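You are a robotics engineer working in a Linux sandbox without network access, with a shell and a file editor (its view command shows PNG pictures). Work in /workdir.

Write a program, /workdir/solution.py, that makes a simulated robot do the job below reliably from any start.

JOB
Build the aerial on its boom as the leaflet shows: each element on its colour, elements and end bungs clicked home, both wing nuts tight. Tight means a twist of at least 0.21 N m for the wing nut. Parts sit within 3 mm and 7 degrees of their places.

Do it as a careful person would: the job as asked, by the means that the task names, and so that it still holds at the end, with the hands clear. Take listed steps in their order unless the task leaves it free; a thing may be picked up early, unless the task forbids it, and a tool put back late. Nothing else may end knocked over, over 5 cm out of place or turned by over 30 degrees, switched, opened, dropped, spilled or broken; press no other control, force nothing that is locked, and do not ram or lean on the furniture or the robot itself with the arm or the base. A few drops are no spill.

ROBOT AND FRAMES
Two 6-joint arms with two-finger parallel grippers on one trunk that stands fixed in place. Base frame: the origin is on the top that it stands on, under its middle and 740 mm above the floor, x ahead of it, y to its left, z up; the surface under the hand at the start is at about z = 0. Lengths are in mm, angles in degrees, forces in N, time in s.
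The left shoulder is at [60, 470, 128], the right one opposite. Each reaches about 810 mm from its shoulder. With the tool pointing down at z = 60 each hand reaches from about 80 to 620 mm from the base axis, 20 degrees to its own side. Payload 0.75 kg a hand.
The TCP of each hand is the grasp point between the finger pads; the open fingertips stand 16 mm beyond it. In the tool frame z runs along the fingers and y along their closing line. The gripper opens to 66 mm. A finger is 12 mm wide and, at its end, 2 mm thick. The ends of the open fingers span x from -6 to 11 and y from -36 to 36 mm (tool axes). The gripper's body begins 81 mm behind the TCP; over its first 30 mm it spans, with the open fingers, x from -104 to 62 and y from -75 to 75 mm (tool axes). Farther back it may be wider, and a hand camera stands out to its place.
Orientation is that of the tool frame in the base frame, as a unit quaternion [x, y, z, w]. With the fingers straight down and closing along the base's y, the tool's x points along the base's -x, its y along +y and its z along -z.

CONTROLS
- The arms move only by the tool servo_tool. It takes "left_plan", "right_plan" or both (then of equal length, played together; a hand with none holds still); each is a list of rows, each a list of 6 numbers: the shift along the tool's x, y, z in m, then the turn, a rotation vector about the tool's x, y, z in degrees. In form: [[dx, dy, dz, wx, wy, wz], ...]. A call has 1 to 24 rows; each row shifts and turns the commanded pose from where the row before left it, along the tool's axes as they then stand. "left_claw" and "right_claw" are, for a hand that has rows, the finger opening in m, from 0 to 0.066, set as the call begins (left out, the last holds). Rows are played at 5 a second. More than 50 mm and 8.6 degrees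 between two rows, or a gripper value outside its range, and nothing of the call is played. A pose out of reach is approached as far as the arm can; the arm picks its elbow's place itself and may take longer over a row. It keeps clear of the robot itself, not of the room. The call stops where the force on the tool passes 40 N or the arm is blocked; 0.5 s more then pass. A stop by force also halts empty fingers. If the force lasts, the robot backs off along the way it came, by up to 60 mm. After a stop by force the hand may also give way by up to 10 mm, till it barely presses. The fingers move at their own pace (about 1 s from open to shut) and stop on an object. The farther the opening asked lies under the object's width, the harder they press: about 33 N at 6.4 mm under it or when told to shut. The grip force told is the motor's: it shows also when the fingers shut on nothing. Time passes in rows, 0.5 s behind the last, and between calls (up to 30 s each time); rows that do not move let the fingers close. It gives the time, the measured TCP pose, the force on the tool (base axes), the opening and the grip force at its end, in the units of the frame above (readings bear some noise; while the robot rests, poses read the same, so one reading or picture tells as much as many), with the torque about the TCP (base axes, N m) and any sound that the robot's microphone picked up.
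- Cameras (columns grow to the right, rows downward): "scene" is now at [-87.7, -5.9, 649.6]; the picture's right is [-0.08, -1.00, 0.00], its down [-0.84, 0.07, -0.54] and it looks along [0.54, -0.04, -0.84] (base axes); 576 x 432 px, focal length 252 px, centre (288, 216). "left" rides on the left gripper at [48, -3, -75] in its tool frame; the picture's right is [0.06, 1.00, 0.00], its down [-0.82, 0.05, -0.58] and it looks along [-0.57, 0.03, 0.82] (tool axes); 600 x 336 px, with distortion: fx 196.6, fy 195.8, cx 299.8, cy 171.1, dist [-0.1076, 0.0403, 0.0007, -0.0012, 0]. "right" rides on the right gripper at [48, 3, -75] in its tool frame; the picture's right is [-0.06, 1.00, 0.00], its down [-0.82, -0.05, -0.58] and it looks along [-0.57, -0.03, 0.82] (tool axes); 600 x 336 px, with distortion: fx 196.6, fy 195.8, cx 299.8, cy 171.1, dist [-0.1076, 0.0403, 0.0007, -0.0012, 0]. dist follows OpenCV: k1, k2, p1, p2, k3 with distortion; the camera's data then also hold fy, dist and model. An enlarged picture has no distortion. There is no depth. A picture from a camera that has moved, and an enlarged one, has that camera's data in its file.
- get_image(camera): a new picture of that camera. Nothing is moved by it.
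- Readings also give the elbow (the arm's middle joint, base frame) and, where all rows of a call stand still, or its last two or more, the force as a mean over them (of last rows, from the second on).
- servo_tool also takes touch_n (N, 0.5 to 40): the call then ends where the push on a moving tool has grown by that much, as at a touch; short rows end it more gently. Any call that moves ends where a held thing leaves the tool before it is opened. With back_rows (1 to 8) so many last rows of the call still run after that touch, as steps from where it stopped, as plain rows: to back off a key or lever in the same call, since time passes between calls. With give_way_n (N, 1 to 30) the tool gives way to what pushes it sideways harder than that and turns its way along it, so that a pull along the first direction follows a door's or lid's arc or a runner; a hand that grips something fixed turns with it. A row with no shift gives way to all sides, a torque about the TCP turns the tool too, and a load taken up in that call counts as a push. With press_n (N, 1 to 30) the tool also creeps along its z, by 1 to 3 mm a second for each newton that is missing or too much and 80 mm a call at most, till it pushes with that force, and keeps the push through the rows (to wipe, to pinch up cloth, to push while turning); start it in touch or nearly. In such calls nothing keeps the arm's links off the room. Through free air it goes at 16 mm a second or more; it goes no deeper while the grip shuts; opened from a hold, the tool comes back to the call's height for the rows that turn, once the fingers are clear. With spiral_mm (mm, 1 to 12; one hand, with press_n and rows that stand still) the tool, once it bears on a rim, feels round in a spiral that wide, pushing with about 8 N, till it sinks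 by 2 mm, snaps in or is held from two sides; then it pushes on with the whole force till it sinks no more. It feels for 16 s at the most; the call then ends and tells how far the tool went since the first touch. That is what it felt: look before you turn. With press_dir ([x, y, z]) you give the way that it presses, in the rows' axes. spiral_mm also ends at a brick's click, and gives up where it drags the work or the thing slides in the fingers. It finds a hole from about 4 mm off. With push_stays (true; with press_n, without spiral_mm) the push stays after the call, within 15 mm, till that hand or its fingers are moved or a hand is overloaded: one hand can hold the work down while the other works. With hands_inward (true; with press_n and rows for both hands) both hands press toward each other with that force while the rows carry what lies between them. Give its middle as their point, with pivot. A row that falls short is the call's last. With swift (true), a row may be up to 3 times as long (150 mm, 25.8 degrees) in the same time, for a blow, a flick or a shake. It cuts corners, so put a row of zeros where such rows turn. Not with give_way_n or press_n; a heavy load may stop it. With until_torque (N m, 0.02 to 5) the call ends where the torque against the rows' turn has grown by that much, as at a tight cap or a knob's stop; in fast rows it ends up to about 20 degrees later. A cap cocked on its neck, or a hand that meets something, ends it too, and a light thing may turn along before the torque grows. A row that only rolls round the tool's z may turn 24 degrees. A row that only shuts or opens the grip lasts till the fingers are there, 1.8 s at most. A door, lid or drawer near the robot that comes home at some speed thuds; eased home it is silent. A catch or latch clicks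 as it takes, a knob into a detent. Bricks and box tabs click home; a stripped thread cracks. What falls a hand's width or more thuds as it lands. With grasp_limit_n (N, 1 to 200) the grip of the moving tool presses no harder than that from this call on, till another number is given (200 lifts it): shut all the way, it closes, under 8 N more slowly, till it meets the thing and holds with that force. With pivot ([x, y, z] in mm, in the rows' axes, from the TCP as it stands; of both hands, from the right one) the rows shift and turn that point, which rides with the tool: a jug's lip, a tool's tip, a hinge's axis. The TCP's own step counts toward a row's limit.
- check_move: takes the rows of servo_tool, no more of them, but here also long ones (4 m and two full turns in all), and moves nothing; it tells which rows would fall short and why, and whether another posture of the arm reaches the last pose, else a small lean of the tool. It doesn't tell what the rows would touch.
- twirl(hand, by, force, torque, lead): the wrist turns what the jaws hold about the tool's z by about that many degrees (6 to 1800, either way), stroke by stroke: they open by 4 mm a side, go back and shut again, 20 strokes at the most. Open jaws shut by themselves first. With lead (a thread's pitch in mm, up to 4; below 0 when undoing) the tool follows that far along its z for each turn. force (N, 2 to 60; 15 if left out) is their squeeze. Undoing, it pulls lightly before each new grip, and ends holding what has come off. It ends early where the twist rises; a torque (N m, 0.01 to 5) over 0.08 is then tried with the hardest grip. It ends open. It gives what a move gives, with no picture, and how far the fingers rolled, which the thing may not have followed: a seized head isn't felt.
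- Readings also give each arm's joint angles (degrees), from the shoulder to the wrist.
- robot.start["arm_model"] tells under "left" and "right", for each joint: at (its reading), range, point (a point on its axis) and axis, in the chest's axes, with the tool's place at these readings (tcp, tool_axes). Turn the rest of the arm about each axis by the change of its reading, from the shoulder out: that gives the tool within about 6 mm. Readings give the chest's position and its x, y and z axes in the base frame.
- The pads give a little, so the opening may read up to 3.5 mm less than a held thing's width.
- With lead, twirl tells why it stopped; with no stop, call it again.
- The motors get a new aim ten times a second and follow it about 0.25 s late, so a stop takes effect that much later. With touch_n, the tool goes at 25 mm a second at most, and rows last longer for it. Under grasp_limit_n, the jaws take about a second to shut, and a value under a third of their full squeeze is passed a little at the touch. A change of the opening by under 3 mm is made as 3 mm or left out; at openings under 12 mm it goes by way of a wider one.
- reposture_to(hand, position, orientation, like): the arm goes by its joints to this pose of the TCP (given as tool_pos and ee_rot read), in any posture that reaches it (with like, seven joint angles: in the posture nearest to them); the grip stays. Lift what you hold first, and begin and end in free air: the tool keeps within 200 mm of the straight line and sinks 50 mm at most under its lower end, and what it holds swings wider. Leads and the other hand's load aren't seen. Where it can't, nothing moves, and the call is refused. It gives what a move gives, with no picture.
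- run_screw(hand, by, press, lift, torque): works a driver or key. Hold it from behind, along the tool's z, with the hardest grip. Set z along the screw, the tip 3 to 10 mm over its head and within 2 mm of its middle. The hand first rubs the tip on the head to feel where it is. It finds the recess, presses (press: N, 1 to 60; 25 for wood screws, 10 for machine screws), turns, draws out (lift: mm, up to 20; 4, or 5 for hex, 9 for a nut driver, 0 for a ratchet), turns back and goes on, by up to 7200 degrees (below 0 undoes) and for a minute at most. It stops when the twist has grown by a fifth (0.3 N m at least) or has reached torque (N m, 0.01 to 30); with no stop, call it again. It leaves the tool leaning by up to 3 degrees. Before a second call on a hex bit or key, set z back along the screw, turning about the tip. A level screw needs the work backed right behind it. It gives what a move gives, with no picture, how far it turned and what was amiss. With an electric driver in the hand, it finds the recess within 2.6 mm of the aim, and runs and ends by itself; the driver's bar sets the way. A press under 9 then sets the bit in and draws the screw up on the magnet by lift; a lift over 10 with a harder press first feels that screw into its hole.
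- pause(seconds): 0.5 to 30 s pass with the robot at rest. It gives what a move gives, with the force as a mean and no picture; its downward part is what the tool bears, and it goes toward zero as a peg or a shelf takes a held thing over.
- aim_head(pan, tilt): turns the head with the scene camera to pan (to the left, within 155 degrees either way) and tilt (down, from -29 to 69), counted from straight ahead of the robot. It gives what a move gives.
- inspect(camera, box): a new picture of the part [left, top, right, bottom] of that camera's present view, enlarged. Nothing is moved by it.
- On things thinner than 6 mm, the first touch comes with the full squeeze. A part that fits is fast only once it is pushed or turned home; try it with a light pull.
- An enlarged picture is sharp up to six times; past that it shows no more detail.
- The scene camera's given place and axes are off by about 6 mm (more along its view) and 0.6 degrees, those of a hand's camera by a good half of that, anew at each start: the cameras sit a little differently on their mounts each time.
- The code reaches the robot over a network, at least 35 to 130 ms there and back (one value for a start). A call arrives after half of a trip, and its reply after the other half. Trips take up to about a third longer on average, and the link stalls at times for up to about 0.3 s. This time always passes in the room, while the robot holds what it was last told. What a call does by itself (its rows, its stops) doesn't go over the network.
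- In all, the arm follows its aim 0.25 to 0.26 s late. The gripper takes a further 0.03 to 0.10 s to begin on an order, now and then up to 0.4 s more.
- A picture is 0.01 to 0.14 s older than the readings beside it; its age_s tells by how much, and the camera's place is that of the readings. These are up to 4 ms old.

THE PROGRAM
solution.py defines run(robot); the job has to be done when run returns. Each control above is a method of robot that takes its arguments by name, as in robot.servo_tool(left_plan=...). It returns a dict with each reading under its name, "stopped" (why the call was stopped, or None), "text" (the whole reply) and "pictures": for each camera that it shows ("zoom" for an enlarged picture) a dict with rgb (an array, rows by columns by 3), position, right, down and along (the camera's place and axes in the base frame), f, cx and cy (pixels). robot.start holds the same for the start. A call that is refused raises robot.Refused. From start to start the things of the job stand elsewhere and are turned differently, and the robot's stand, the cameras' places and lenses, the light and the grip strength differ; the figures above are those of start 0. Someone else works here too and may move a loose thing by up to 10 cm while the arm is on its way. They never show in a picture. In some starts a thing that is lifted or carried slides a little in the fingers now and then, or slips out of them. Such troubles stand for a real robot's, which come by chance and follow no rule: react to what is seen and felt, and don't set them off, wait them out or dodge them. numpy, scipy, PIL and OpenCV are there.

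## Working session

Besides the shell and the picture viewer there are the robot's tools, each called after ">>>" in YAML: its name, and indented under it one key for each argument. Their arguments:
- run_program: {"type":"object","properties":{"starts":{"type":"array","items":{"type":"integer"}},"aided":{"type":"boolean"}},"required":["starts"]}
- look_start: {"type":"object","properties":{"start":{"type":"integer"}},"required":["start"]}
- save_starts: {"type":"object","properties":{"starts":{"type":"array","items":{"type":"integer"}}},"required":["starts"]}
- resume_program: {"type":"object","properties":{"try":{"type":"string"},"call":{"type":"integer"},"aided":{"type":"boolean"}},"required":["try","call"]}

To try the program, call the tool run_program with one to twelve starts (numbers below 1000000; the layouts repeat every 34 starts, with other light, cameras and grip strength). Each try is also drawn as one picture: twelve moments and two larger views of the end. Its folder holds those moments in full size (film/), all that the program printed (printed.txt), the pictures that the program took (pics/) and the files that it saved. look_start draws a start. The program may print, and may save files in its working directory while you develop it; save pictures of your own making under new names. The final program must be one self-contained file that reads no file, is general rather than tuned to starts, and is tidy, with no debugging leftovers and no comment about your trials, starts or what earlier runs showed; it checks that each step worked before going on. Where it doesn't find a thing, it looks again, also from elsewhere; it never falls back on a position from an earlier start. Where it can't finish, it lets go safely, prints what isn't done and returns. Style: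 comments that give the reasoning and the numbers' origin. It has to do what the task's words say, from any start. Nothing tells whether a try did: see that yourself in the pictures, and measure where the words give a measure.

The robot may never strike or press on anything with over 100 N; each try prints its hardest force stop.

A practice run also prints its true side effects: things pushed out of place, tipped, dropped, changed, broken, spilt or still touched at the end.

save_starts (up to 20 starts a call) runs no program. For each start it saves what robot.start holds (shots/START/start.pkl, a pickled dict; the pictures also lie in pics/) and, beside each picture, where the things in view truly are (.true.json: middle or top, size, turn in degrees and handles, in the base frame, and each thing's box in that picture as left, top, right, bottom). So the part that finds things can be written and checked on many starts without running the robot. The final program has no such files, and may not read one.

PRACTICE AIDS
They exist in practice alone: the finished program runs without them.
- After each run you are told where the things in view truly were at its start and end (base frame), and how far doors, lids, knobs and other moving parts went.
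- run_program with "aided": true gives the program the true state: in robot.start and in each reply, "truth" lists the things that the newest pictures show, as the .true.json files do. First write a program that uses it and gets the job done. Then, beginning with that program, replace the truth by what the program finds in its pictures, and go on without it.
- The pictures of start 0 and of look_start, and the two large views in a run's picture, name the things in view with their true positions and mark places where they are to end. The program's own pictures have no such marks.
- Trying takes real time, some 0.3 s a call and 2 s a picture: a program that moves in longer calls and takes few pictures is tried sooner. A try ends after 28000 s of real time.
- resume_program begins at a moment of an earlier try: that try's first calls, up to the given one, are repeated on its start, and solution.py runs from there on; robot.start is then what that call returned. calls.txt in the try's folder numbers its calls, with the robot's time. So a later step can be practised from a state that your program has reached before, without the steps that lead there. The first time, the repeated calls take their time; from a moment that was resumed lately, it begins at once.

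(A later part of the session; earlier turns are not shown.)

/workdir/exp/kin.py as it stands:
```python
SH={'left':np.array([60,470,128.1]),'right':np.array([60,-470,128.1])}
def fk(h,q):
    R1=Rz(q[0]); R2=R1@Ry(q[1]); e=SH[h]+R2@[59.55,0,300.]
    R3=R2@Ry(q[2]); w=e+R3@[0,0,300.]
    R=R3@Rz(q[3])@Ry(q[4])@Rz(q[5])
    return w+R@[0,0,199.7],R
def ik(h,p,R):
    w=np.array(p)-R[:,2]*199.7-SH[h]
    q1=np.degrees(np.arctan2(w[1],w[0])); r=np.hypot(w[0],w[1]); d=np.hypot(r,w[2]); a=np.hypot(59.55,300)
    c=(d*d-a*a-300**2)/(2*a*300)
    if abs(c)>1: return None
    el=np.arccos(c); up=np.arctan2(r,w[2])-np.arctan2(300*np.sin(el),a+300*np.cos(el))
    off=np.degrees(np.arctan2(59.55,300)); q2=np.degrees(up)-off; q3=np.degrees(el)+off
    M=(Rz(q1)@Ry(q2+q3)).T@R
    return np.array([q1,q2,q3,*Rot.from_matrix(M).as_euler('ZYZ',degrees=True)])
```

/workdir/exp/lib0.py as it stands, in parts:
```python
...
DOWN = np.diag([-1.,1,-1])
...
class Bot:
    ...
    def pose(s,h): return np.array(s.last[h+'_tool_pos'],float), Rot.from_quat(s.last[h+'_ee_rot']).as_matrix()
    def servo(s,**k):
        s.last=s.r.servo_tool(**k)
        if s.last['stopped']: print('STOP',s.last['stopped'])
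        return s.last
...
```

```bash
cd /workdir && cat exp/m1.py exp/m2.py exp/m3.py exp/m4.py exp/e4.py
```

```text
exec(open('/workdir/tools/dev.py').read())
L=pickle.load(open('/workdir/runs/006_start1/log.pkl','rb'))
print({k:v for k,v in L[0][3].items() if k!='rgb'})
def element(p):
    W=p['W']/2; I=p['I']/2
    s=[(box(18,p['W'],(p['h2'],24),1.0),'c'),(box(18,p['W'],(p['h1'],p['h2']),.3),'c'),(rod((0,-70,p['rz']),(0,70,p['rz']),p['r']),'m')]
    for g in(1,-1): s.append((plate([(g*W,0),(g*W,p['h1']),(g*I,p['h1']),(g*I,p['cz']),(g*(I+p['cy']),0)],0,(-9,9)),'c'))
    return Shape(s,[(ring((0,0,p['h1']),(0,0,1),p['hole']),(0,0,-1))])
def nut(p):
    s=[(rod((0,0,0),(0,0,p['H']),p['R'],24),'m')]
    for g in(1,-1): s.append((plate([(g*6,p['z0']),(g*p['x1'],p['z1']),(g*p['x2'],p['z2']),(g*p['x3'],p['z3']),(g*p['x4'],p['z4']),(g*p['x5'],9)],1,(-p['t']/2,p['t']/2)),'m'))
    return Shape(s,[(ring((0,0,0),(0,0,1),p['hole']),(0,0,-1))])
def bung(p):
    return Shape([(box(17,17,(0,p['H']),1.5),'k'),(np.vstack([box(p['S'],p['S'],(p['H'],p['z1'])),box(p['S2'],p['S2'],(p['z1']+.5,p['z2']))[1::2]]),'k')])
def cover(p):
    return Shape([(box(41,41,(0,p['H'])),'o')],[(ring((0,0,p['H']),(0,0,1),p['hole']),(0,0,1))])
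def run(name,make,par,free,guesses,reach=20):
    shape=make(par); data=[]
    for n,h,c,z,r in L:
        if n!=name: continue
        v=View(z); t=time.time()
        pose,s=locate([v],shape,guesses,reach,[10,10,10,5,5,5]); print(name,round(s,2),round(time.time()-t,2),[gap(g,pose) for g in guesses if apart(g,pose)[1]<25][:1])
        data.append([v,pose,pose,np.array([10,10,10,5,5,5.])])
    shape=fit_shape(make,par,free,data,8,8)
    for d in data: print('   ',gap(guesses[0],d[1]))
    return [overlay(d[0],[(shape,d[1])]) for d in data]
if __name__=='__main__':
  ims=[]
  par=dict(W=22,I=16,h1=10,h2=14,rz=19,r=3,cz=2,cy=1.5,hole=3)
  ims+=run('blue',element,par,list(par),[shift(109,-229,9)@turn(z=14)@turn(y=s)@shift(z=-12) for s in(90,-90)])[:6]
  par=dict(H=10,R=7,z0=2,x1=12,z1=5,x2=16.5,z2=13.5,x3=14.5,z3=18,x4=9.5,z4=17.5,x5=5,t=3,hole=3)
  ims+=run('nut',nut,par,[k for k in par if k!='x2'],[shift(367,-382,7)@turn(z=75+s)@turn(x=90)@shift(z=-9) for s in(0,90,180,270)])[:6]
  par=dict(H=14,S=10,z1=22,S2=8,z2=24)
  ims+=run('bung',bung,par,list(par),[shift(237,70,0)@turn(z=-109)])
  par=dict(H=22,hole=3)
  ims+=run('cover',cover,par,list(par),[shift(295,19,0)@turn(z=17)])
  sheet(ims,3,'/workdir/pics/a.png')
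exec(open('/workdir/tools/dev.py').read())
L=pickle.load(open('/workdir/runs/008_start16/log.pkl','rb'))
L1=pickle.load(open('/workdir/runs/006_start1/log.pkl','rb'))
def dipole(p):
    s=[(box(p['X'],p['Y'],(p['z0'],p['z1']),.5),'k')]
    for g in(1,-1):
        s.append((box(p['lx'],(g*p['li'],g*p['lo']),(0,p['z0'])),'k'))
        s.append((box(p['rl'],(g*p['ri'],g*p['ro']),(p['z1'],p['z2'])),'k'))
        s.append((box((g*p['ri'],g*p['ro']),p['rl'],(p['z1'],p['z2'])),'k'))
        s.append((rod((g*p['a'],-p['L'],p['rz']),(g*p['a'],p['L'],p['rz']),p['r']),'rod'))
        t=np.radians(np.linspace(0,180,7)); pts=np.c_[p['a']*np.cos(t),g*(p['L']+p['a']*np.sin(t)),0*t+p['rz']]
        for a,b in zip(pts,pts[1:]): s.append((rod(a,b,p['r'],12),'rod'))
    return Shape(s,[(ring((0,0,p['z1']),(0,0,1),p['hole']),(0,0,1))])
def refl(p):
    s=[(box((p['x0'],p['x1']),p['W'],(p['z0'],p['z1'])),'k'),(box((p['u0'],p['u1']),p['UW'],(p['z1'],p['H']),1.),'k')]
    for g in(1,-1): s.append((box((p['x0'],p['x1']),(g*p['I'],g*p['W']/2),(0,p['z0'])),'k'))
    for k in range(3):
        z=p['rz']+k*p['dz']; x=(p['u0']+p['u1'])/2
        s.append((rod((x,-124,z),(x,124,z),p['r']),'rod'))
        for g in(1,-1): s.append((rod((x,g*p['c'],z),(x,g*125,z),p['cr']),'k'))
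    return Shape(s,[(ring((0,0,p['z1']),(0,0,1),p['hole']),(0,0,1))])
def block(p): return Shape([(box(26,26,(0,p['H'])),'b')],[(ring((0,0,p['H']),(0,0,1),p['hole']),(0,0,1))])
def boom(p):
    s=[(box(480,15,(30,45),.4),'m')]
    s.append((rod((p['s1'],0,45),(p['s1'],0,p['h1']),p['sr']),'m')); s.append((rod((p['s2'],0,45),(p['s2'],0,p['h2']),p['sr']),'m'))
    m=[]
    for k in range(5):
        x=p['b0']+k*p['db']; s.append((box((x-p['bw'],x+p['bw']),15.2,(29.9,45.1)),'c')); s.append((np.vstack([ring((x,0,45),(0,0,1),p['pr']),ring((x,0,47),(0,0,1),p['pr']),ring((x,0,p['ph']),(0,0,1),p['pr2'])]),'m'))
    for g in(1,-1):
        xs=(g*p['c0'],g*p['c1'])
        s.append((box(xs,p['cw'],(0,p['ch']),1.),'w'))
        for k in(1,-1): s.append((box(xs,(k*p['ki'],k*p['ko']),(p['ch'],p['kh'])),'w'))
        m.append((plate([(-p['o'],37.5-p['o']),(p['o'],37.5-p['o']),(p['o'],37.5+p['o']),(-p['o'],37.5+p['o'])],0,(g*240,)),(g,0,0)))
    s.append((box((-p['c1']-1,p['c1']+1),p['rw'],(0,p['rh']),1.),'w'))
    return Shape(s,m)

def fing(w):
    s=[]
    for g in(1,-1):
        def sec(z,xa,xb,ya,yb): return [(x,g*(w/2+y),z) for x in(xa,xb) for y in(ya,yb)]
        s.append((np.array(sec(16.5,-2.6,7.3,.1,2)+sec(-53.4,-27,21,6.9,33.8)),'k'))
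    return Shape(s)
def run(items,make,par,free,reach=20):
    shape=make(par); data=[]
    for z,guesses,T in items:
        v=View(z); sh=fing(66); T=max((refine([v],sh,slide(v,sh,T@shift(*(np.array([-.57,0,.82])*k)),8)[0],T,[4,4,4,.4,.4,.4],(16,8,4,3)) for k in(-4,0,4)),key=lambda a:a[1])[0]
        v.blockers=[(sh,T,1.)]
        c=v.on_plane(v.size/2,20)
        pose,s=locate([v],shape,[shift(*c)@turn(z=a)@shift(*-c)@g for g in guesses for a in(-3,-1.5,0,1.5,3,4.5)],reach,[10,10,10,3,3,3])
        data.append([v,pose,pose,np.array([10,10,10,3,3,3.])])
    if free: shape=fit_shape(make,par,free,data,10,6)
    for d,(z,g,T) in zip(data,items): print('   ',min((gap(x,d[1]) for x in g),key=lambda a:abs(a).sum()))
    return [overlay(d[0],[(shape,d[1])]) for d in data]
sel=lambda L,names,g:[(z,g,tool_of(r,h)) for n,h,c,z,r in L if n in names]
PD=dict(X=44,Y=44,z0=9,z1=14,z2=18,lx=42,li=8,lo=11,rl=24,ri=13.8,ro=15.8,a=14,L=97.5,rz=11,r=3,hole=3.3)
PR=dict(x0=-18,x1=50,W=22,z0=7,z1=11,I=8,u0=36.5,u1=46.5,UW=22,H=84,rz=23,dz=27.5,r=3,c=117,cr=3.2,hole=3.3)
PB=dict(s1=-62,h1=83,s2=-183,h2=60,sr=2.5,b0=9,db=46,bw=11,pr=2,pr2=1.3,ph=49,c0=208,c1=224,cw=60,ch=30,ki=9,ko=18,kh=41.3,o=5.5,rw=23,rh=10)
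if __name__=='__main__':
  w=sys.argv[1]
  if w=='d':
    ims=run(sel(L,['dipole'],[shift(166,268,0)@turn(z=-4)])+sel(L1,['dipole'],[shift(275,403,0)@turn(z=96)])[::2],dipole,PD,[k for k in PD if k not in('X','r','z2')])
    ims=[ims[i] for i in(0,3,4,5,7,8)]
  if w=='r':
    ims=run(sel(L,['refl'],[shift(493,352,0)@turn(z=-72)@shift(-16)])+sel(L1,['refl'],[shift(376,294,0)@turn(z=90)@shift(-16)])[:5],refl,PR,[k for k in PR if k not in('H','r')])
    ims=[ims[i] for i in(0,2,3,5,6,8)]
  if w=='b':
    ims=run(sel(L,['boom'],[shift(378,-10,0)@turn(z=-90)]),boom,PB,[k for k in PB if k not in('sr',)])
    ims=[ims[i] for i in(1,7,10,11,13,14)]
  sheet(ims,3,'/workdir/pics/%s.png'%w)
exec(open('/workdir/tools/dev.py').read())
L=pickle.load(open('/workdir/runs/007_start0/log.pkl','rb'))
def fingers(p,w,bulge=True):
    s=[]
    for g in(1,-1):
        def sec(z,xa,xb,ya,yb): return [(x,g*(w/2+y),z) for x in(xa,xb) for y in(ya,yb)]
        s.append((np.array(sec(p['zt'],p['ta'],p['tb'],p['y0'],p['t0'])+sec(-45,p['xa'],p['xb'],p['y1'],p['t1'])),'k'))
        if bulge: s.append((rod((p['bx'],g*(w/2+p['by0']),p['bz']),(p['bx'],g*(w/2+p['by1']),p['bz']),p['br']),'k'))
    return Shape(s)
par=dict(zt=16,ta=-3,tb=8,y0=0,t0=1,xa=-24,xb=21,y1=2.5,t1=26,bx=22,bz=-55,br=12,by0=4,by1=28)
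data=[(View(z),tool_of(r,'right'),r['right_gripper_width']) for n,h,c,z,r in L if n=='finger']
for it,reach in enumerate([14,14,10,8,6,4,4,3,3,3]):
    free=list(par); N=np.eye(len(free))/3.**2; g=np.zeros(len(free)); sup=[]
    for v,T,w in data:
        sh=fingers(par,w); o=Outline(v,sh,T,spacing=3,limit=3000); off,wt=o.edges_near(reach,1.0)
        wd=reach/2.5; fits=wt*np.exp(-.5*(off/wd)**2); pk=np.arange(len(o)),fits.argmax(1); r=off[pk]; wt=fits[pk]/20; sup.append(fits[pk].mean())
        cols=[]
        for k in free:
            q=dict(par); q[k]+=1e-3; D=fingers(q,w).corners-sh.corners; a,b=D[sh.ends[o.edge]].transpose(1,0,2)
            cols.append(((v.project(carry(T,o.points+a+o.share[:,None]*(b-a)))-o.pixels)*o.normals).sum(1)/1e-3)
        # side shift and turns of the camera
        J=np.array(cols).T; N+=(J.T*wt)@J; g+=(J.T*wt)@r
    st=np.linalg.solve(N,g)
    for k,s in zip(free,st): par[k]+=s
    # shared camera offset: y shift, turns about x and z only
    d=np.mean([gap(np.eye(4),inv(T)@refine([v],fingers(par,w),T,T,[.01,2,.01,.3,.01,.3],(reach,))[0]) for v,T,w in data[1::4]],0)
    data=[(v,T@nudge(np.eye(4),d),w) for v,T,w in data]
print({k:(round(float(par[k]),2),round(float(s),2)) for k,s in zip(free,np.sqrt(np.diag(np.linalg.inv(N))))},np.array(sup))
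print(gap(np.eye(4),inv(tool_of(L[0][4],'right'))@data[0][1]))
sheet([overlay(v,[(fingers(par,w),T)]) for v,T,w in [data[i] for i in(0,2,3,12,13,17)]],3,'/workdir/pics/a.png')
exec(open('/workdir/tools/dev.py').read())
def fingers(w):
    s=[]
    for g in(1,-1):
        def sec(z,xa,xb,ya,yb): return [(x,g*(w/2+y),z) for x in(xa,xb) for y in(ya,yb)]
        s.append((np.array(sec(24.9,-5,4.9,.1,2)+sec(-25,-22.4,14.7,4.95,24.7)),'k'))
    return Shape(s)
def undist(p,k=2):
    K=np.array([[p['f'],0,p['cx']-.5],[0,p['fy'],p['cy']-.5],[0,0,1]]); K2=np.array([[p['f']*k,0,300*k/2-.5+100],[0,p['f']*k,100*k-.5-40],[0,0,1]])
    m=cv2.initUndistortRectifyMap(K,np.array(p['dist']),None,K2,(800,400),cv2.CV_32FC1)
    q=dict(p); q['rgb']=cv2.remap(p['rgb'],*m,cv2.INTER_CUBIC); q['f']=q['fy']=K2[0,0]; q['cx']=K2[0,2]+.5; q['cy']=K2[1,2]+.5; return q
if __name__=='__main__':
  A=[];ims=[]
  for i in range(20):
    d=pickle.load(open(f'/workdir/shots/{i}/start.pkl','rb'))
    for h in('left','right'):
        v=View(undist(d['pictures'][h])); T=tool_of(d,h); sh=fingers(d[h+'_gripper_width'])
        g=[T@shift(*(np.array([-.57,0,.82])*k)) for k in(-12,-8,-4,0,4)]
        pose,s=max((refine([v],sh,slide(v,sh,x,8)[0],T,[8,8,8,.4,.4,.4],(16,8,4,3)) for x in g),key=lambda a:a[1])
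        e=gap(np.eye(4),inv(T)@pose); cam=inv(T)@v.frame
        print(i,h,round(s,2),e,'tip',carry(inv(T)@pose,[0,0,24.9]),'cam',cam[:3,3],d['pictures'][h]['f'],d['pictures'][h]['rgb'].shape); A.append(carry(inv(T)@pose,[0,0,24.9]))
        if i<2: ims.append(overlay(v,[(sh,pose)]))
  print(np.mean(A,0),np.std(A,0),np.median(A,0))
def run(robot):
    b=Bot(robot)
    def visit(h,P,half,name,views,z=60,x=-8):
        P=np.array(P,float)
        p,R=b.pose(h); b.go(h,[p[0],p[1],190],R)
        for k,(yaw,tilt) in enumerate(views):
            R=Rz(yaw)@DOWN@Ry(tilt)
            tcp=P-R@np.array([x,0,z])
            if k==0: b.go(h,[tcp[0],tcp[1],190],R)
            b.go(h,tcp,R); b.servo(**{h+'_plan':[[0]*6]*3}); shot(b,h,P,half,name)
    b.go('right',[200,-300,300],DOWN)
    # layout 16: dipole (166,268) yaw -4, reflector (493,352) yaw -72, block (469,215), boom (378,-10)
    visit('left',[166,268,9],120,'dipole',[(-4,0),(40,0)],170,20)
    visit('left',[166,268,9],45,'dipole',[(-4,0),(-4,-30),(-50,-35),(-94,-40),(-140,-35)],75)
    visit('left',[493,352,40],130,'refl',[(-72,0),(18,0)],190,20)
    visit('left',[493,352,30],60,'refl',[(18,-35),(-20,-35),(-72,-30),(60,-30),(108,-30)],115)
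    visit('left',[469,215,9],30,'block',[(0,0),(-30,-30),(20,-30)],70)
    visit('left',[378,100,40],130,'boom',[(0,0),(0,-30)],150,20)
    visit('left',[378,200,30],55,'boom',[(0,0),(0,-35),(-45,-30),(-90,-35)],85)
    visit('left',[378,30,55],55,'boom',[(0,0),(0,-35),(-45,-30)],85)
    b.go('left',[200,300,300],DOWN)
    visit('right',[378,-100,40],130,'boom',[(0,0),(0,-30)],150,20)
    visit('right',[378,-200,30],55,'boom',[(0,0),(0,-35),(45,-30),(90,-35)],85)
    visit('right',[378,-90,40],55,'boom',[(0,0),(0,-35),(45,-30)],85)
    save(b)
```

View /workdir/start0/pics/000_scene.png

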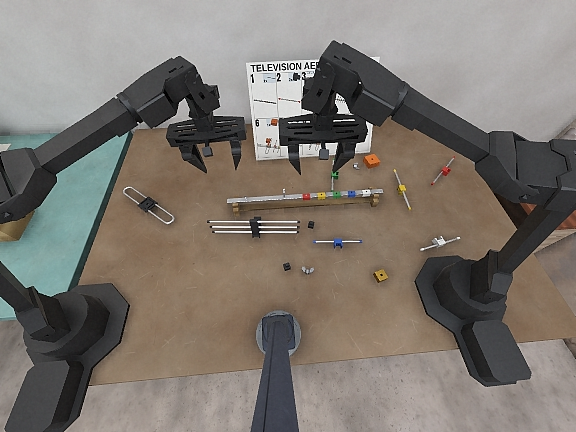

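```bash
cd /workdir && cat exp/e3.py && python3 -c "
import pickle
F=pickle.load(open('runs/007_start0/fric.pkl','rb')); print(len(F)); print(F[0]); print(F[1])
" | cut -c1-1500; head -c 1500 runs/007_start0/calls.txt
```

```text
def run(robot):
    b=Bot(robot); rng=np.random.default_rng(0); L=[]
    for h in ('right','left'):
      s=1 if h=='left' else -1
      p,R=b.pose(h); print(ik(h,p,R), b.last[h+'_joint angles'])
      cmd=[p,R]
      def to(ps,tag,step=30):
        rows=[]
        for p,R in ps:
            rr=b.rows(cmd[0],cmd[1],p,R,step); rows+=rr; cmd[0],cmd[1]=p,R
        for i in range(0,len(rows),24): b.servo(**{h+'_plan':rows[i:i+24]})
        L.append((h,tag,cmd[0],cmd[1],*b.pose(h),b.last[h+'_wrist_force'],b.last[h+'_torque'],b.last[h+'_joint angles']))
      for P,R in (([378,s*100,150],DOWN),([250,s*400,120],Rz(40)@DOWN),([300,s*150,140],Rz(s*20)@DOWN@Ry(40))):
        q0=ik(h,P,R); to([fk(h,q0)],'base')
        for k in range(14):
            dq=rng.choice([-1,1],6)*rng.uniform(1.0,2.0,6)
            to([fk(h,q0+dq)],'big'); to([fk(h,q0)],'back')
            if k%4==0: to([fk(h,q0)]*4,'wait')
        for k in range(6):
            dq=rng.choice([-1,1],6)*rng.uniform(1.0,2.0,6)
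            to([fk(h,q0+dq)],'big')
            to([fk(h,q0+(-1)**i*a*np.ones(6)) for i,a in enumerate(np.linspace(1.2,0,12))],'dither')
      to([(np.array([200,s*300,300.]),DOWN)],'park')
    pickle.dump(L,open('fric.pkl','wb'))
    b.go('right',[280,-60,150],Rz(0)@DOWN)
    for w in (66,50,35,20,8):
        b.servo(right_plan=[[0]*6]*6,right_claw=w/1000)
        for box in ([0,0,600,336],[200,100,400,212],[130,100,330,212],[270,100,470,212]):
            b.log.append(('finger','right',None,b.zoom('right',box),{k:v for k,v in b.last.items() if k not in('pictures','text')}))
    b.servo(right_plan=[[0]*6]*6,right_claw=0.03)
    b.go('left',[280,200,200],Rz(-90)@DOWN)
    b.go('left',[280,100,150],Rz(-90)@DOWN@Ry(-40))
    for yaw in (0,45,90):
        b.go('right',[280,-60,150],Rz(yaw)@DOWN)
        shot(b,'left',b.pose('right')[0]+[0,0,10],45,'other')
    save(b)
272
('right', 'base', array([ 378., -100.,  150.]), array([[-1.00000000e+00,  1.69627376e-16,  5.63224558e-17],
       [ 1.97146699e-16,  1.00000000e+00,  6.86153418e-17],
       [-5.33840291e-17,  6.21134930e-17, -1.00000000e+00]]), array([376.8, -99.1, 156. ]), array([[-0.999996  , -0.00200598,  0.00199398],
       [-0.00199398,  0.99998   ,  0.00600193],
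       [-0.00200598,  0.00599793, -0.99998   ]]), [0.9, 2.4, 1.3], [-0.09, 0.06, -0.03], [49.4, 26.4, 0.0, 66.3, 0.2, 86.9, 49.3])
('right', 'big', array([374.84414861, -98.97884949, 124.69895835]), array([[-9.98856106e-01, -4.78117821e-02, -7.15732031e-04],
       [-4.77323433e-02,  9.97864114e-01, -4.45963340e-02],
       [ 2.84643351e-03, -4.45111570e-02, -9.99004832e-01]]), array([375.1, -98.3, 132.7]), array([[-0.99927642, -0.03794772,  0.00256849],
       [-0.03800769,  0.99882869, -0.02994442],
       [-0.00142916, -0.03002038, -0.99954827]]), [0.0, 1.3, 1.9], [-0.06, 0.05, 0.0], [50.2, 27.9, 0.0, 68.4, -1.2, 84.9, 48.0])
1 1.9 s servo_tool
2 2.7 s servo_tool
3 3.5 s servo_tool
4 4.9 s servo_tool
5 5.7 s servo_tool
6 6.5 s servo_tool
7 7.3 s servo_tool
8 8.3 s servo_tool
9 9.1 s servo_tool
10 9.9 s servo_tool
11 10.8 s servo_tool
12 11.6 s servo_tool
13 13.0 s servo_tool
14 13.8 s servo_tool
15 14.6 s servo_tool
16 15.4 s servo_tool
17 16.2 s servo_tool
18 17.0 s servo_tool
19 17.8 s servo_tool
20 18.6 s servo_tool
21 19.6 s servo_tool
22 21.0 s servo_tool
23 21.9 s servo_tool
24 22.6 s servo_tool
25 23.7 s servo_tool
26 24.7 s servo_tool
27 25.6 s servo_tool
28 26.4 s servo_tool
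29 27.2 s servo_tool
30 28.0 s servo_tool
31 29.4 s servo_tool
32 30.3 s servo_tool
33 31.1 s servo_tool
34 32.0 s servo_tool
35 36.0 s servo_tool
36 36.8 s servo_tool
37 40.8 s servo_tool
38 41.6 s servo_tool
39 45.7 s servo_tool
40 46.5 s servo_tool
41 50.5 s servo_tool
42 51.3 s servo_tool
43 55.3 s servo_tool
44 56.1 s servo_tool
45 60.1 s servo_tool
46 62.9 s servo_tool
47 63.8 s servo_tool
48 64.6 s servo_tool
49 66.0 s servo_tool
50 66.8 s servo_tool
51 67.6 s servo_tool
52 68.7 s servo_tool
53 69.5 s servo_tool
54 70.3 s servo_tool
55 71.1 s servo_tool
56 71.9 s servo_tool
57 72.8 s servo_tool
58 74.2 s servo_tool
59 75.1 s servo_tool
60 75.9 s servo_tool
61 76.7 s servo_tool
62 77.5 s servo_tool
63 78.3 s servo_tool
64 79.1 s servo_tool
65 79.9 s servo_tool
66 80.8 s servo_tool
67 82.2 s servo_tool
68 83.0 s servo_tool
69 83.8 s servo_tool
70 84.6 s servo_tool
71 85.5 s servo_tool
72 86.3 s servo_tool
73 87.1
```

```bash
cd /workdir && python3 -c "
import pickle
d=pickle.load(open('shots/1/start.pkl','rb'))
for k,v in d.items():
    if k not in('pictures',): print(k, repr(v)[:1800])
"; cat shots/1/pics/*scene*.true.json | head -c 2500
```

```text
stopped None
text 'time: 0.0\nleft_tool_pos: [306.4, 179.2, 268.2]\nleft_ee_rot: [0.001, 1.0, 0.005, -0.003]\nleft_wrist_force: [-0.1, 0.5, 0.3]\nleft_torque: [-0.04, -0.05, 0.0]\nleft_gripper_width: 66.0\nleft_gripper_force: 0.1\nleft_joint angles: [49.8, 5.4, 0.0, 75.6, 0.0, 99.7, 49.7]\nleft_elbow: [115.9, 403.1, 421.0]\nright_tool_pos: [339.3, -102.6, 265.5]\nright_ee_rot: [-0.001, 1.0, -0.005, -0.004]\nright_wrist_force: [0.5, -0.3, -0.4]\nright_torque: [0.04, 0.04, 0.02]\nright_gripper_width: 66.0\nright_gripper_force: 0.1\nright_joint angles: [52.7, 24.2, 0.0, 48.8, 0.1, 107.8, 52.6]\nright_elbow: [167.0, -328.9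, 377.0]\nchest position: [-0.1, -0.1, 128.1]\nchest axes: [[1.0, 0.0, 0.0], [0.0, 1.0, 0.0], [0.0, 0.0, 1.0]]\nhead pan, tilt: [-4.4, 53.1]'
time 0.0
left_tool_pos [306.4, 179.2, 268.2]
left_ee_rot [0.001, 1.0, 0.005, -0.003]
left_wrist_force [-0.1, 0.5, 0.3]
left_torque [-0.04, -0.05, 0.0]
left_gripper_width 66.0
left_gripper_force 0.1
left_joint angles [49.8, 5.4, 0.0, 75.6, 0.0, 99.7, 49.7]
left_elbow [115.9, 403.1, 421.0]
right_tool_pos [339.3, -102.6, 265.5]
right_ee_rot [-0.001, 1.0, -0.005, -0.004]
right_wrist_force [0.5, -0.3, -0.4]
right_torque [0.04, 0.04, 0.02]
right_gripper_width 66.0
right_gripper_force 0.1
right_joint angles [52.7, 24.2, 0.0, 48.8, 0.1, 107.8, 52.6]
right_elbow [167.0, -328.9, 377.0]
chest position [-0.1, -0.1, 128.1]
chest axes [[1.0, 0.0, 0.0], [0.0, 1.0, 0.0], [0.0, 0.0, 1.0]]
head pan, tilt [-4.4, 53.1]
arm_model {'left': {'at': [49.77, 5.38, 0.0, 75.64, -0.02, 99.72, 49.65], 'range': [[-175.0, 175.0], [-104.0, 70.0], [0.0, 0.0], [2.0, 178.0], [-175.0, 175.0], [-105.0, 126.0], [-175.0, 175.0]], 'point': [[60.0, 470.0, -48.0], [60.0, 470.0, 0.0], [60.0, 470.0, 0.0], [116.4, 403.3, 293.1], [244.0, 252.5, 324.4], [307.8, 177.0, 340.0], [307.0, 178.1, 235.3]], 'axis': [[0.0, 0.0, -1.0], [0.7635, 0.6458, 0.0], [0.0, 0.0, 0.0], [0.7635, 0.6458, 0.0], [-0.6379, 0.7541, -0.1562], [0.7634, 0.6459, 0.0004], [0.008, -0.0101, 0.9999]], 'slides': [False, False, False, False, False, False, False], 'tcp': [306.3, 179.1, 140.3], 'tool_axes': [[-1.0, 0.0012, 0.0072], [0.0013, 0.9999, 0.0101], [-0.0072, 0.0101, -0.9999]]}, 'right': {'at': [52.73, 24.18, 0.0, 48.76, 0.05, 107.79, 52.58], 'range': [[-175.0, 175.0], [-104.0, 70.0], [0.0, 0.0], [2.0, 178.0], [-175.0, 175.0], [-105.0, 126.0], [-175.0, 175.0]], 'point': [[60.0, -470.0, -48.0], [60.0, -470.0,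 0.0], [60.0, -470.0, 0.0], [167.3, -329.0, 249.3], [283.1, -176.8, 308.0], [341.0, -100.7, 337.3], [340.1, -101.8, 232.6]], 'axis': [[0.0, 0.0, 1.0], [-0.7958, 0.6056, 0.0], [0.0, 0.0, 0.0], [-0.7958, 0.6056, 0.0], [0.5789, 0.7608, 0.2933], [-0.796, 0.6054, 0.0008], [-0.0084, -0.0096, -0.9999]], 'slides': [False, False, False, False, False, False, False], 'tcp': [339.4, -102.7, 137.6], 'tool_axes': [[-1.0, -0.0021, 0.0076], [-0.0022, 1.0, -0.0096], [-0.0076, -0.0096, -0.9999]]}}
{"time_s": 0.0, "things": [{"name": "loop dipole", "centre": [275.0, 403.0, 9.0], "size": [44.0, 229.0, 18.0], "yaw": 96.0, "tilt": 0, "foot_top_z": [0.0, 18.0], "box": [116, 228, 142, 302]}, {"name": "brass matching block", "centre": [514.0, 45.0, 9.0], "size": [26.0, 26.0, 17.0], "yaw": 49.0, "tilt": 0, "foot_top_z": [0.0, 17.0], "box": [253, 184, 264, 195]}, {"name": "orange rain cover", "centre": [295.0, 19.0, 11.0], "size": [41.0, 41.0, 22.0], "yaw": 17.0, "tilt": 0, "foot_top_z": [0.0, 22.0], "box": [259, 235, 278, 255]}, {"name": "three-rod reflector", "centre": [376.0, 294.0, 42.0], "size": [68.0, 250.0, 84.0], "yaw": 90.0, "tilt": 0, "foot_top_z": [0.0, 84.0], "box": [146, 182, 189, 266]}, {"name": "red element", "centre": [320.0, -521.0, 9.0], "size": [18.0, 176.0, 24.0], "yaw": -48.0, "tilt": 90, "foot_top_z": [0.0, 18.0], "box": [419, 207, 478, 241]}, {"name": "yellow element", "centre": [463.0, -284.0, 9.0], "size": [18.0, 164.0, 24.0], "yaw": 83.0, "tilt": 90, "foot_top_z": [0.0, 18.0], "box": [352, 176, 362, 215]}, {"name": "green element", "centre": [431.0, -28.0, 9.0], "size": [18.0, 152.0, 24.0], "yaw": 3.0, "tilt": 90, "foot_top_z": [-2.0, 21.0], "box": [276, 190, 286, 227]}, {"name": "blue element", "centre": [109.0, -229.0, 9.0], "size": [18.0, 140.0, 24.0], "yaw": 14.0, "tilt":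 90, "foot_top_z": [0.0, 18.0], "box": [343, 290, 395, 311]}, {"name": "white element", "centre": [161.0, -27.0, 9.0], "size": [18.0, 128.0, 24.0], "yaw": -113.0, "tilt": 90, "foot_top_z": [0.0, 18.0], "box": [281, 267, 298, 315]}, {"name": "wing nut", "centre": [367.0, -382.0, 7.0], "size": [33.0, 14.0, 18.0], "yaw": 75.0, "tilt": 90, "foot_top_z": [0.0, 14.0], "box": [390, 213, 402, 220]}, {"name": "wing nut", "centre": [459.0, -346.0, 7.0], "size": [33.0, 14.0, 18.0], "yaw": 144.0, "tilt": 90, "foot_top_z": [0.0, 14.0]}, {"name": "black end bung", "centre": [315.0, 187.0, 12.0], "size": [17.0, 17.0, 24.0], "yaw": -113.0, "tilt": 180, "foot_top_z": [0.0, 24.0], "box": [206, 239, 215, 248]}, {"name": "black end bung", "centre": [237.0, 70.0, 12.0], "size": [17.0, 17.0, 24.0], "yaw": -109.0, "tilt": 180, "foot_top_z": [0.0, 24.0], "box": [247, 261, 255, 269]}, {"name": "aerial boom", "centre": [378.0, -10.0, 56.0], "size": [480.0, 15.0, 53.0], "yaw": -90.0, "tilt": 0, "foot_top_z": [30.0, 83.0], "box": [194, 207, 356, 224]}, {"name": "leaflet", "centre": [676.0, -3.0, 133.0], "size": [420.0, 193.0, 265.0], "yaw": -92.0, "tilt": 0, "foot_top_z": [0.0, 265.0], "bo
```

```bash
cd /workdir && cat > exp/e5.py <<'EOF'
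def run(robot):
    b=Bot(robot); rng=np.random.default_rng(0); L=[]
    h='right'
    p,R=b.pose(h); cmd=[p,R]
    def to(q,tag,still=0):
        p,R=fk(h,q)
        rows=b.rows(cmd[0],cmd[1],p,R,30)+[[0]*6]*still; cmd[0],cmd[1]=p,R
        for i in range(0,len(rows),24): b.servo(**{h+'_plan':rows[i:i+24]})
        L.append((tag,q.copy(),ik(h,*b.pose(h)),b.last['time']))
    q0=ik(h,[378,-100,150],DOWN); to(q0,'base')
    q=q0.copy()
    # all joints together, staircase
    for step,n in ((0.1,35),(-0.1,35),(0.25,14),(-0.25,14)):
        for k in range(n):
            q+=step; to(q,'stair')
        for k in range(3): to(q,'rest',still=4)
    # one long slow ramp
    for k in range(4):
        q+=(-1)**k*4; to(q,'jump')
        for k in range(4): to(q,'rest')
    pickle.dump(L,open('fric.pkl','wb'))
EOF
cat exp/lib0.py exp/kin.py exp/e5.py > solution.py
```

```text
(no output)
```

>>> run_program:
  starts: [1]
  aided: true

```text
start 1: the program ran to its end; ended at 116 s after 131 calls; force stops 0; side effects: none; picture: runs/009_start1/film.png
truly, at the start (base frame, mm): loop dipole middle [275.0, 403.0, 9.0], turned 96.0 degrees; brass matching block middle [514.0, 45.0, 9.0], turned 49.0 degrees; orange rain cover middle [295.0, 19.0, 11.0], turned 17.0 degrees; three-rod reflector middle [376.0, 294.0, 42.0], turned 90.0 degrees; red element middle [320.0, -521.0, 9.0], turned -48.0 degrees; yellow element middle [463.0, -284.0, 9.0], turned 83.0 degrees; green element middle [431.0, -28.0, 9.0], turned 3.0 degrees; blue element middle [109.0, -229.0, 9.0], turned 14.0 degrees; white element middle [161.0, -27.0, 9.0], turned -113.0 degrees; wing nut middle [367.0, -382.0, 7.0], turned 75.0 degrees; wing nut middle [459.0, -346.0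, 7.0], turned 144.0 degrees; black end bung middle [315.0, 187.0, 12.0], turned -113.0 degrees; black end bung middle [237.0, 70.0, 12.0], turned -109.0 degrees; aerial boom middle [378.0, -10.0, 56.0], turned -90.0 degrees; leaflet middle [676.0, -3.0, 133.0], turned -92.0 degrees
truly, at the end (base frame, mm): loop dipole middle [275.0, 403.0, 9.0], turned 96.0 degrees; brass matching block middle [514.0, 45.0, 9.0], turned 49.0 degrees; orange rain cover middle [295.0, 19.0, 11.0], turned 17.0 degrees; three-rod reflector middle [376.0, 294.0, 42.0], turned 90.0 degrees; red element middle [320.0, -521.0, 9.0], turned -48.0 degrees; yellow element middle [463.0, -284.0, 9.0], turned 83.0 degrees; green element middle [431.0, -28.0, 9.0], turned 3.0 degrees; blue element middle [109.0, -229.0, 9.0], turned 14.0 degrees; white element middle [161.0, -27.0, 9.0], turned -113.0 degrees; wing nut middle [367.0, -382.0, 7.0], turned 75.0 degrees; wing nut middle [459.0, -346.0, 7.0], turned 144.0 degrees; black end bung middle [315.0, 187.0, 12.0], turned -113.0 degrees; black end bung middle [237.0, 70.0, 12.0], turned -109.0 degrees; aerial boom middle [378.0, -10.0, 56.0], turned -90.0 degrees; leaflet middle [676.0, -3.0, 133.0], turned -92.0 degrees
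```

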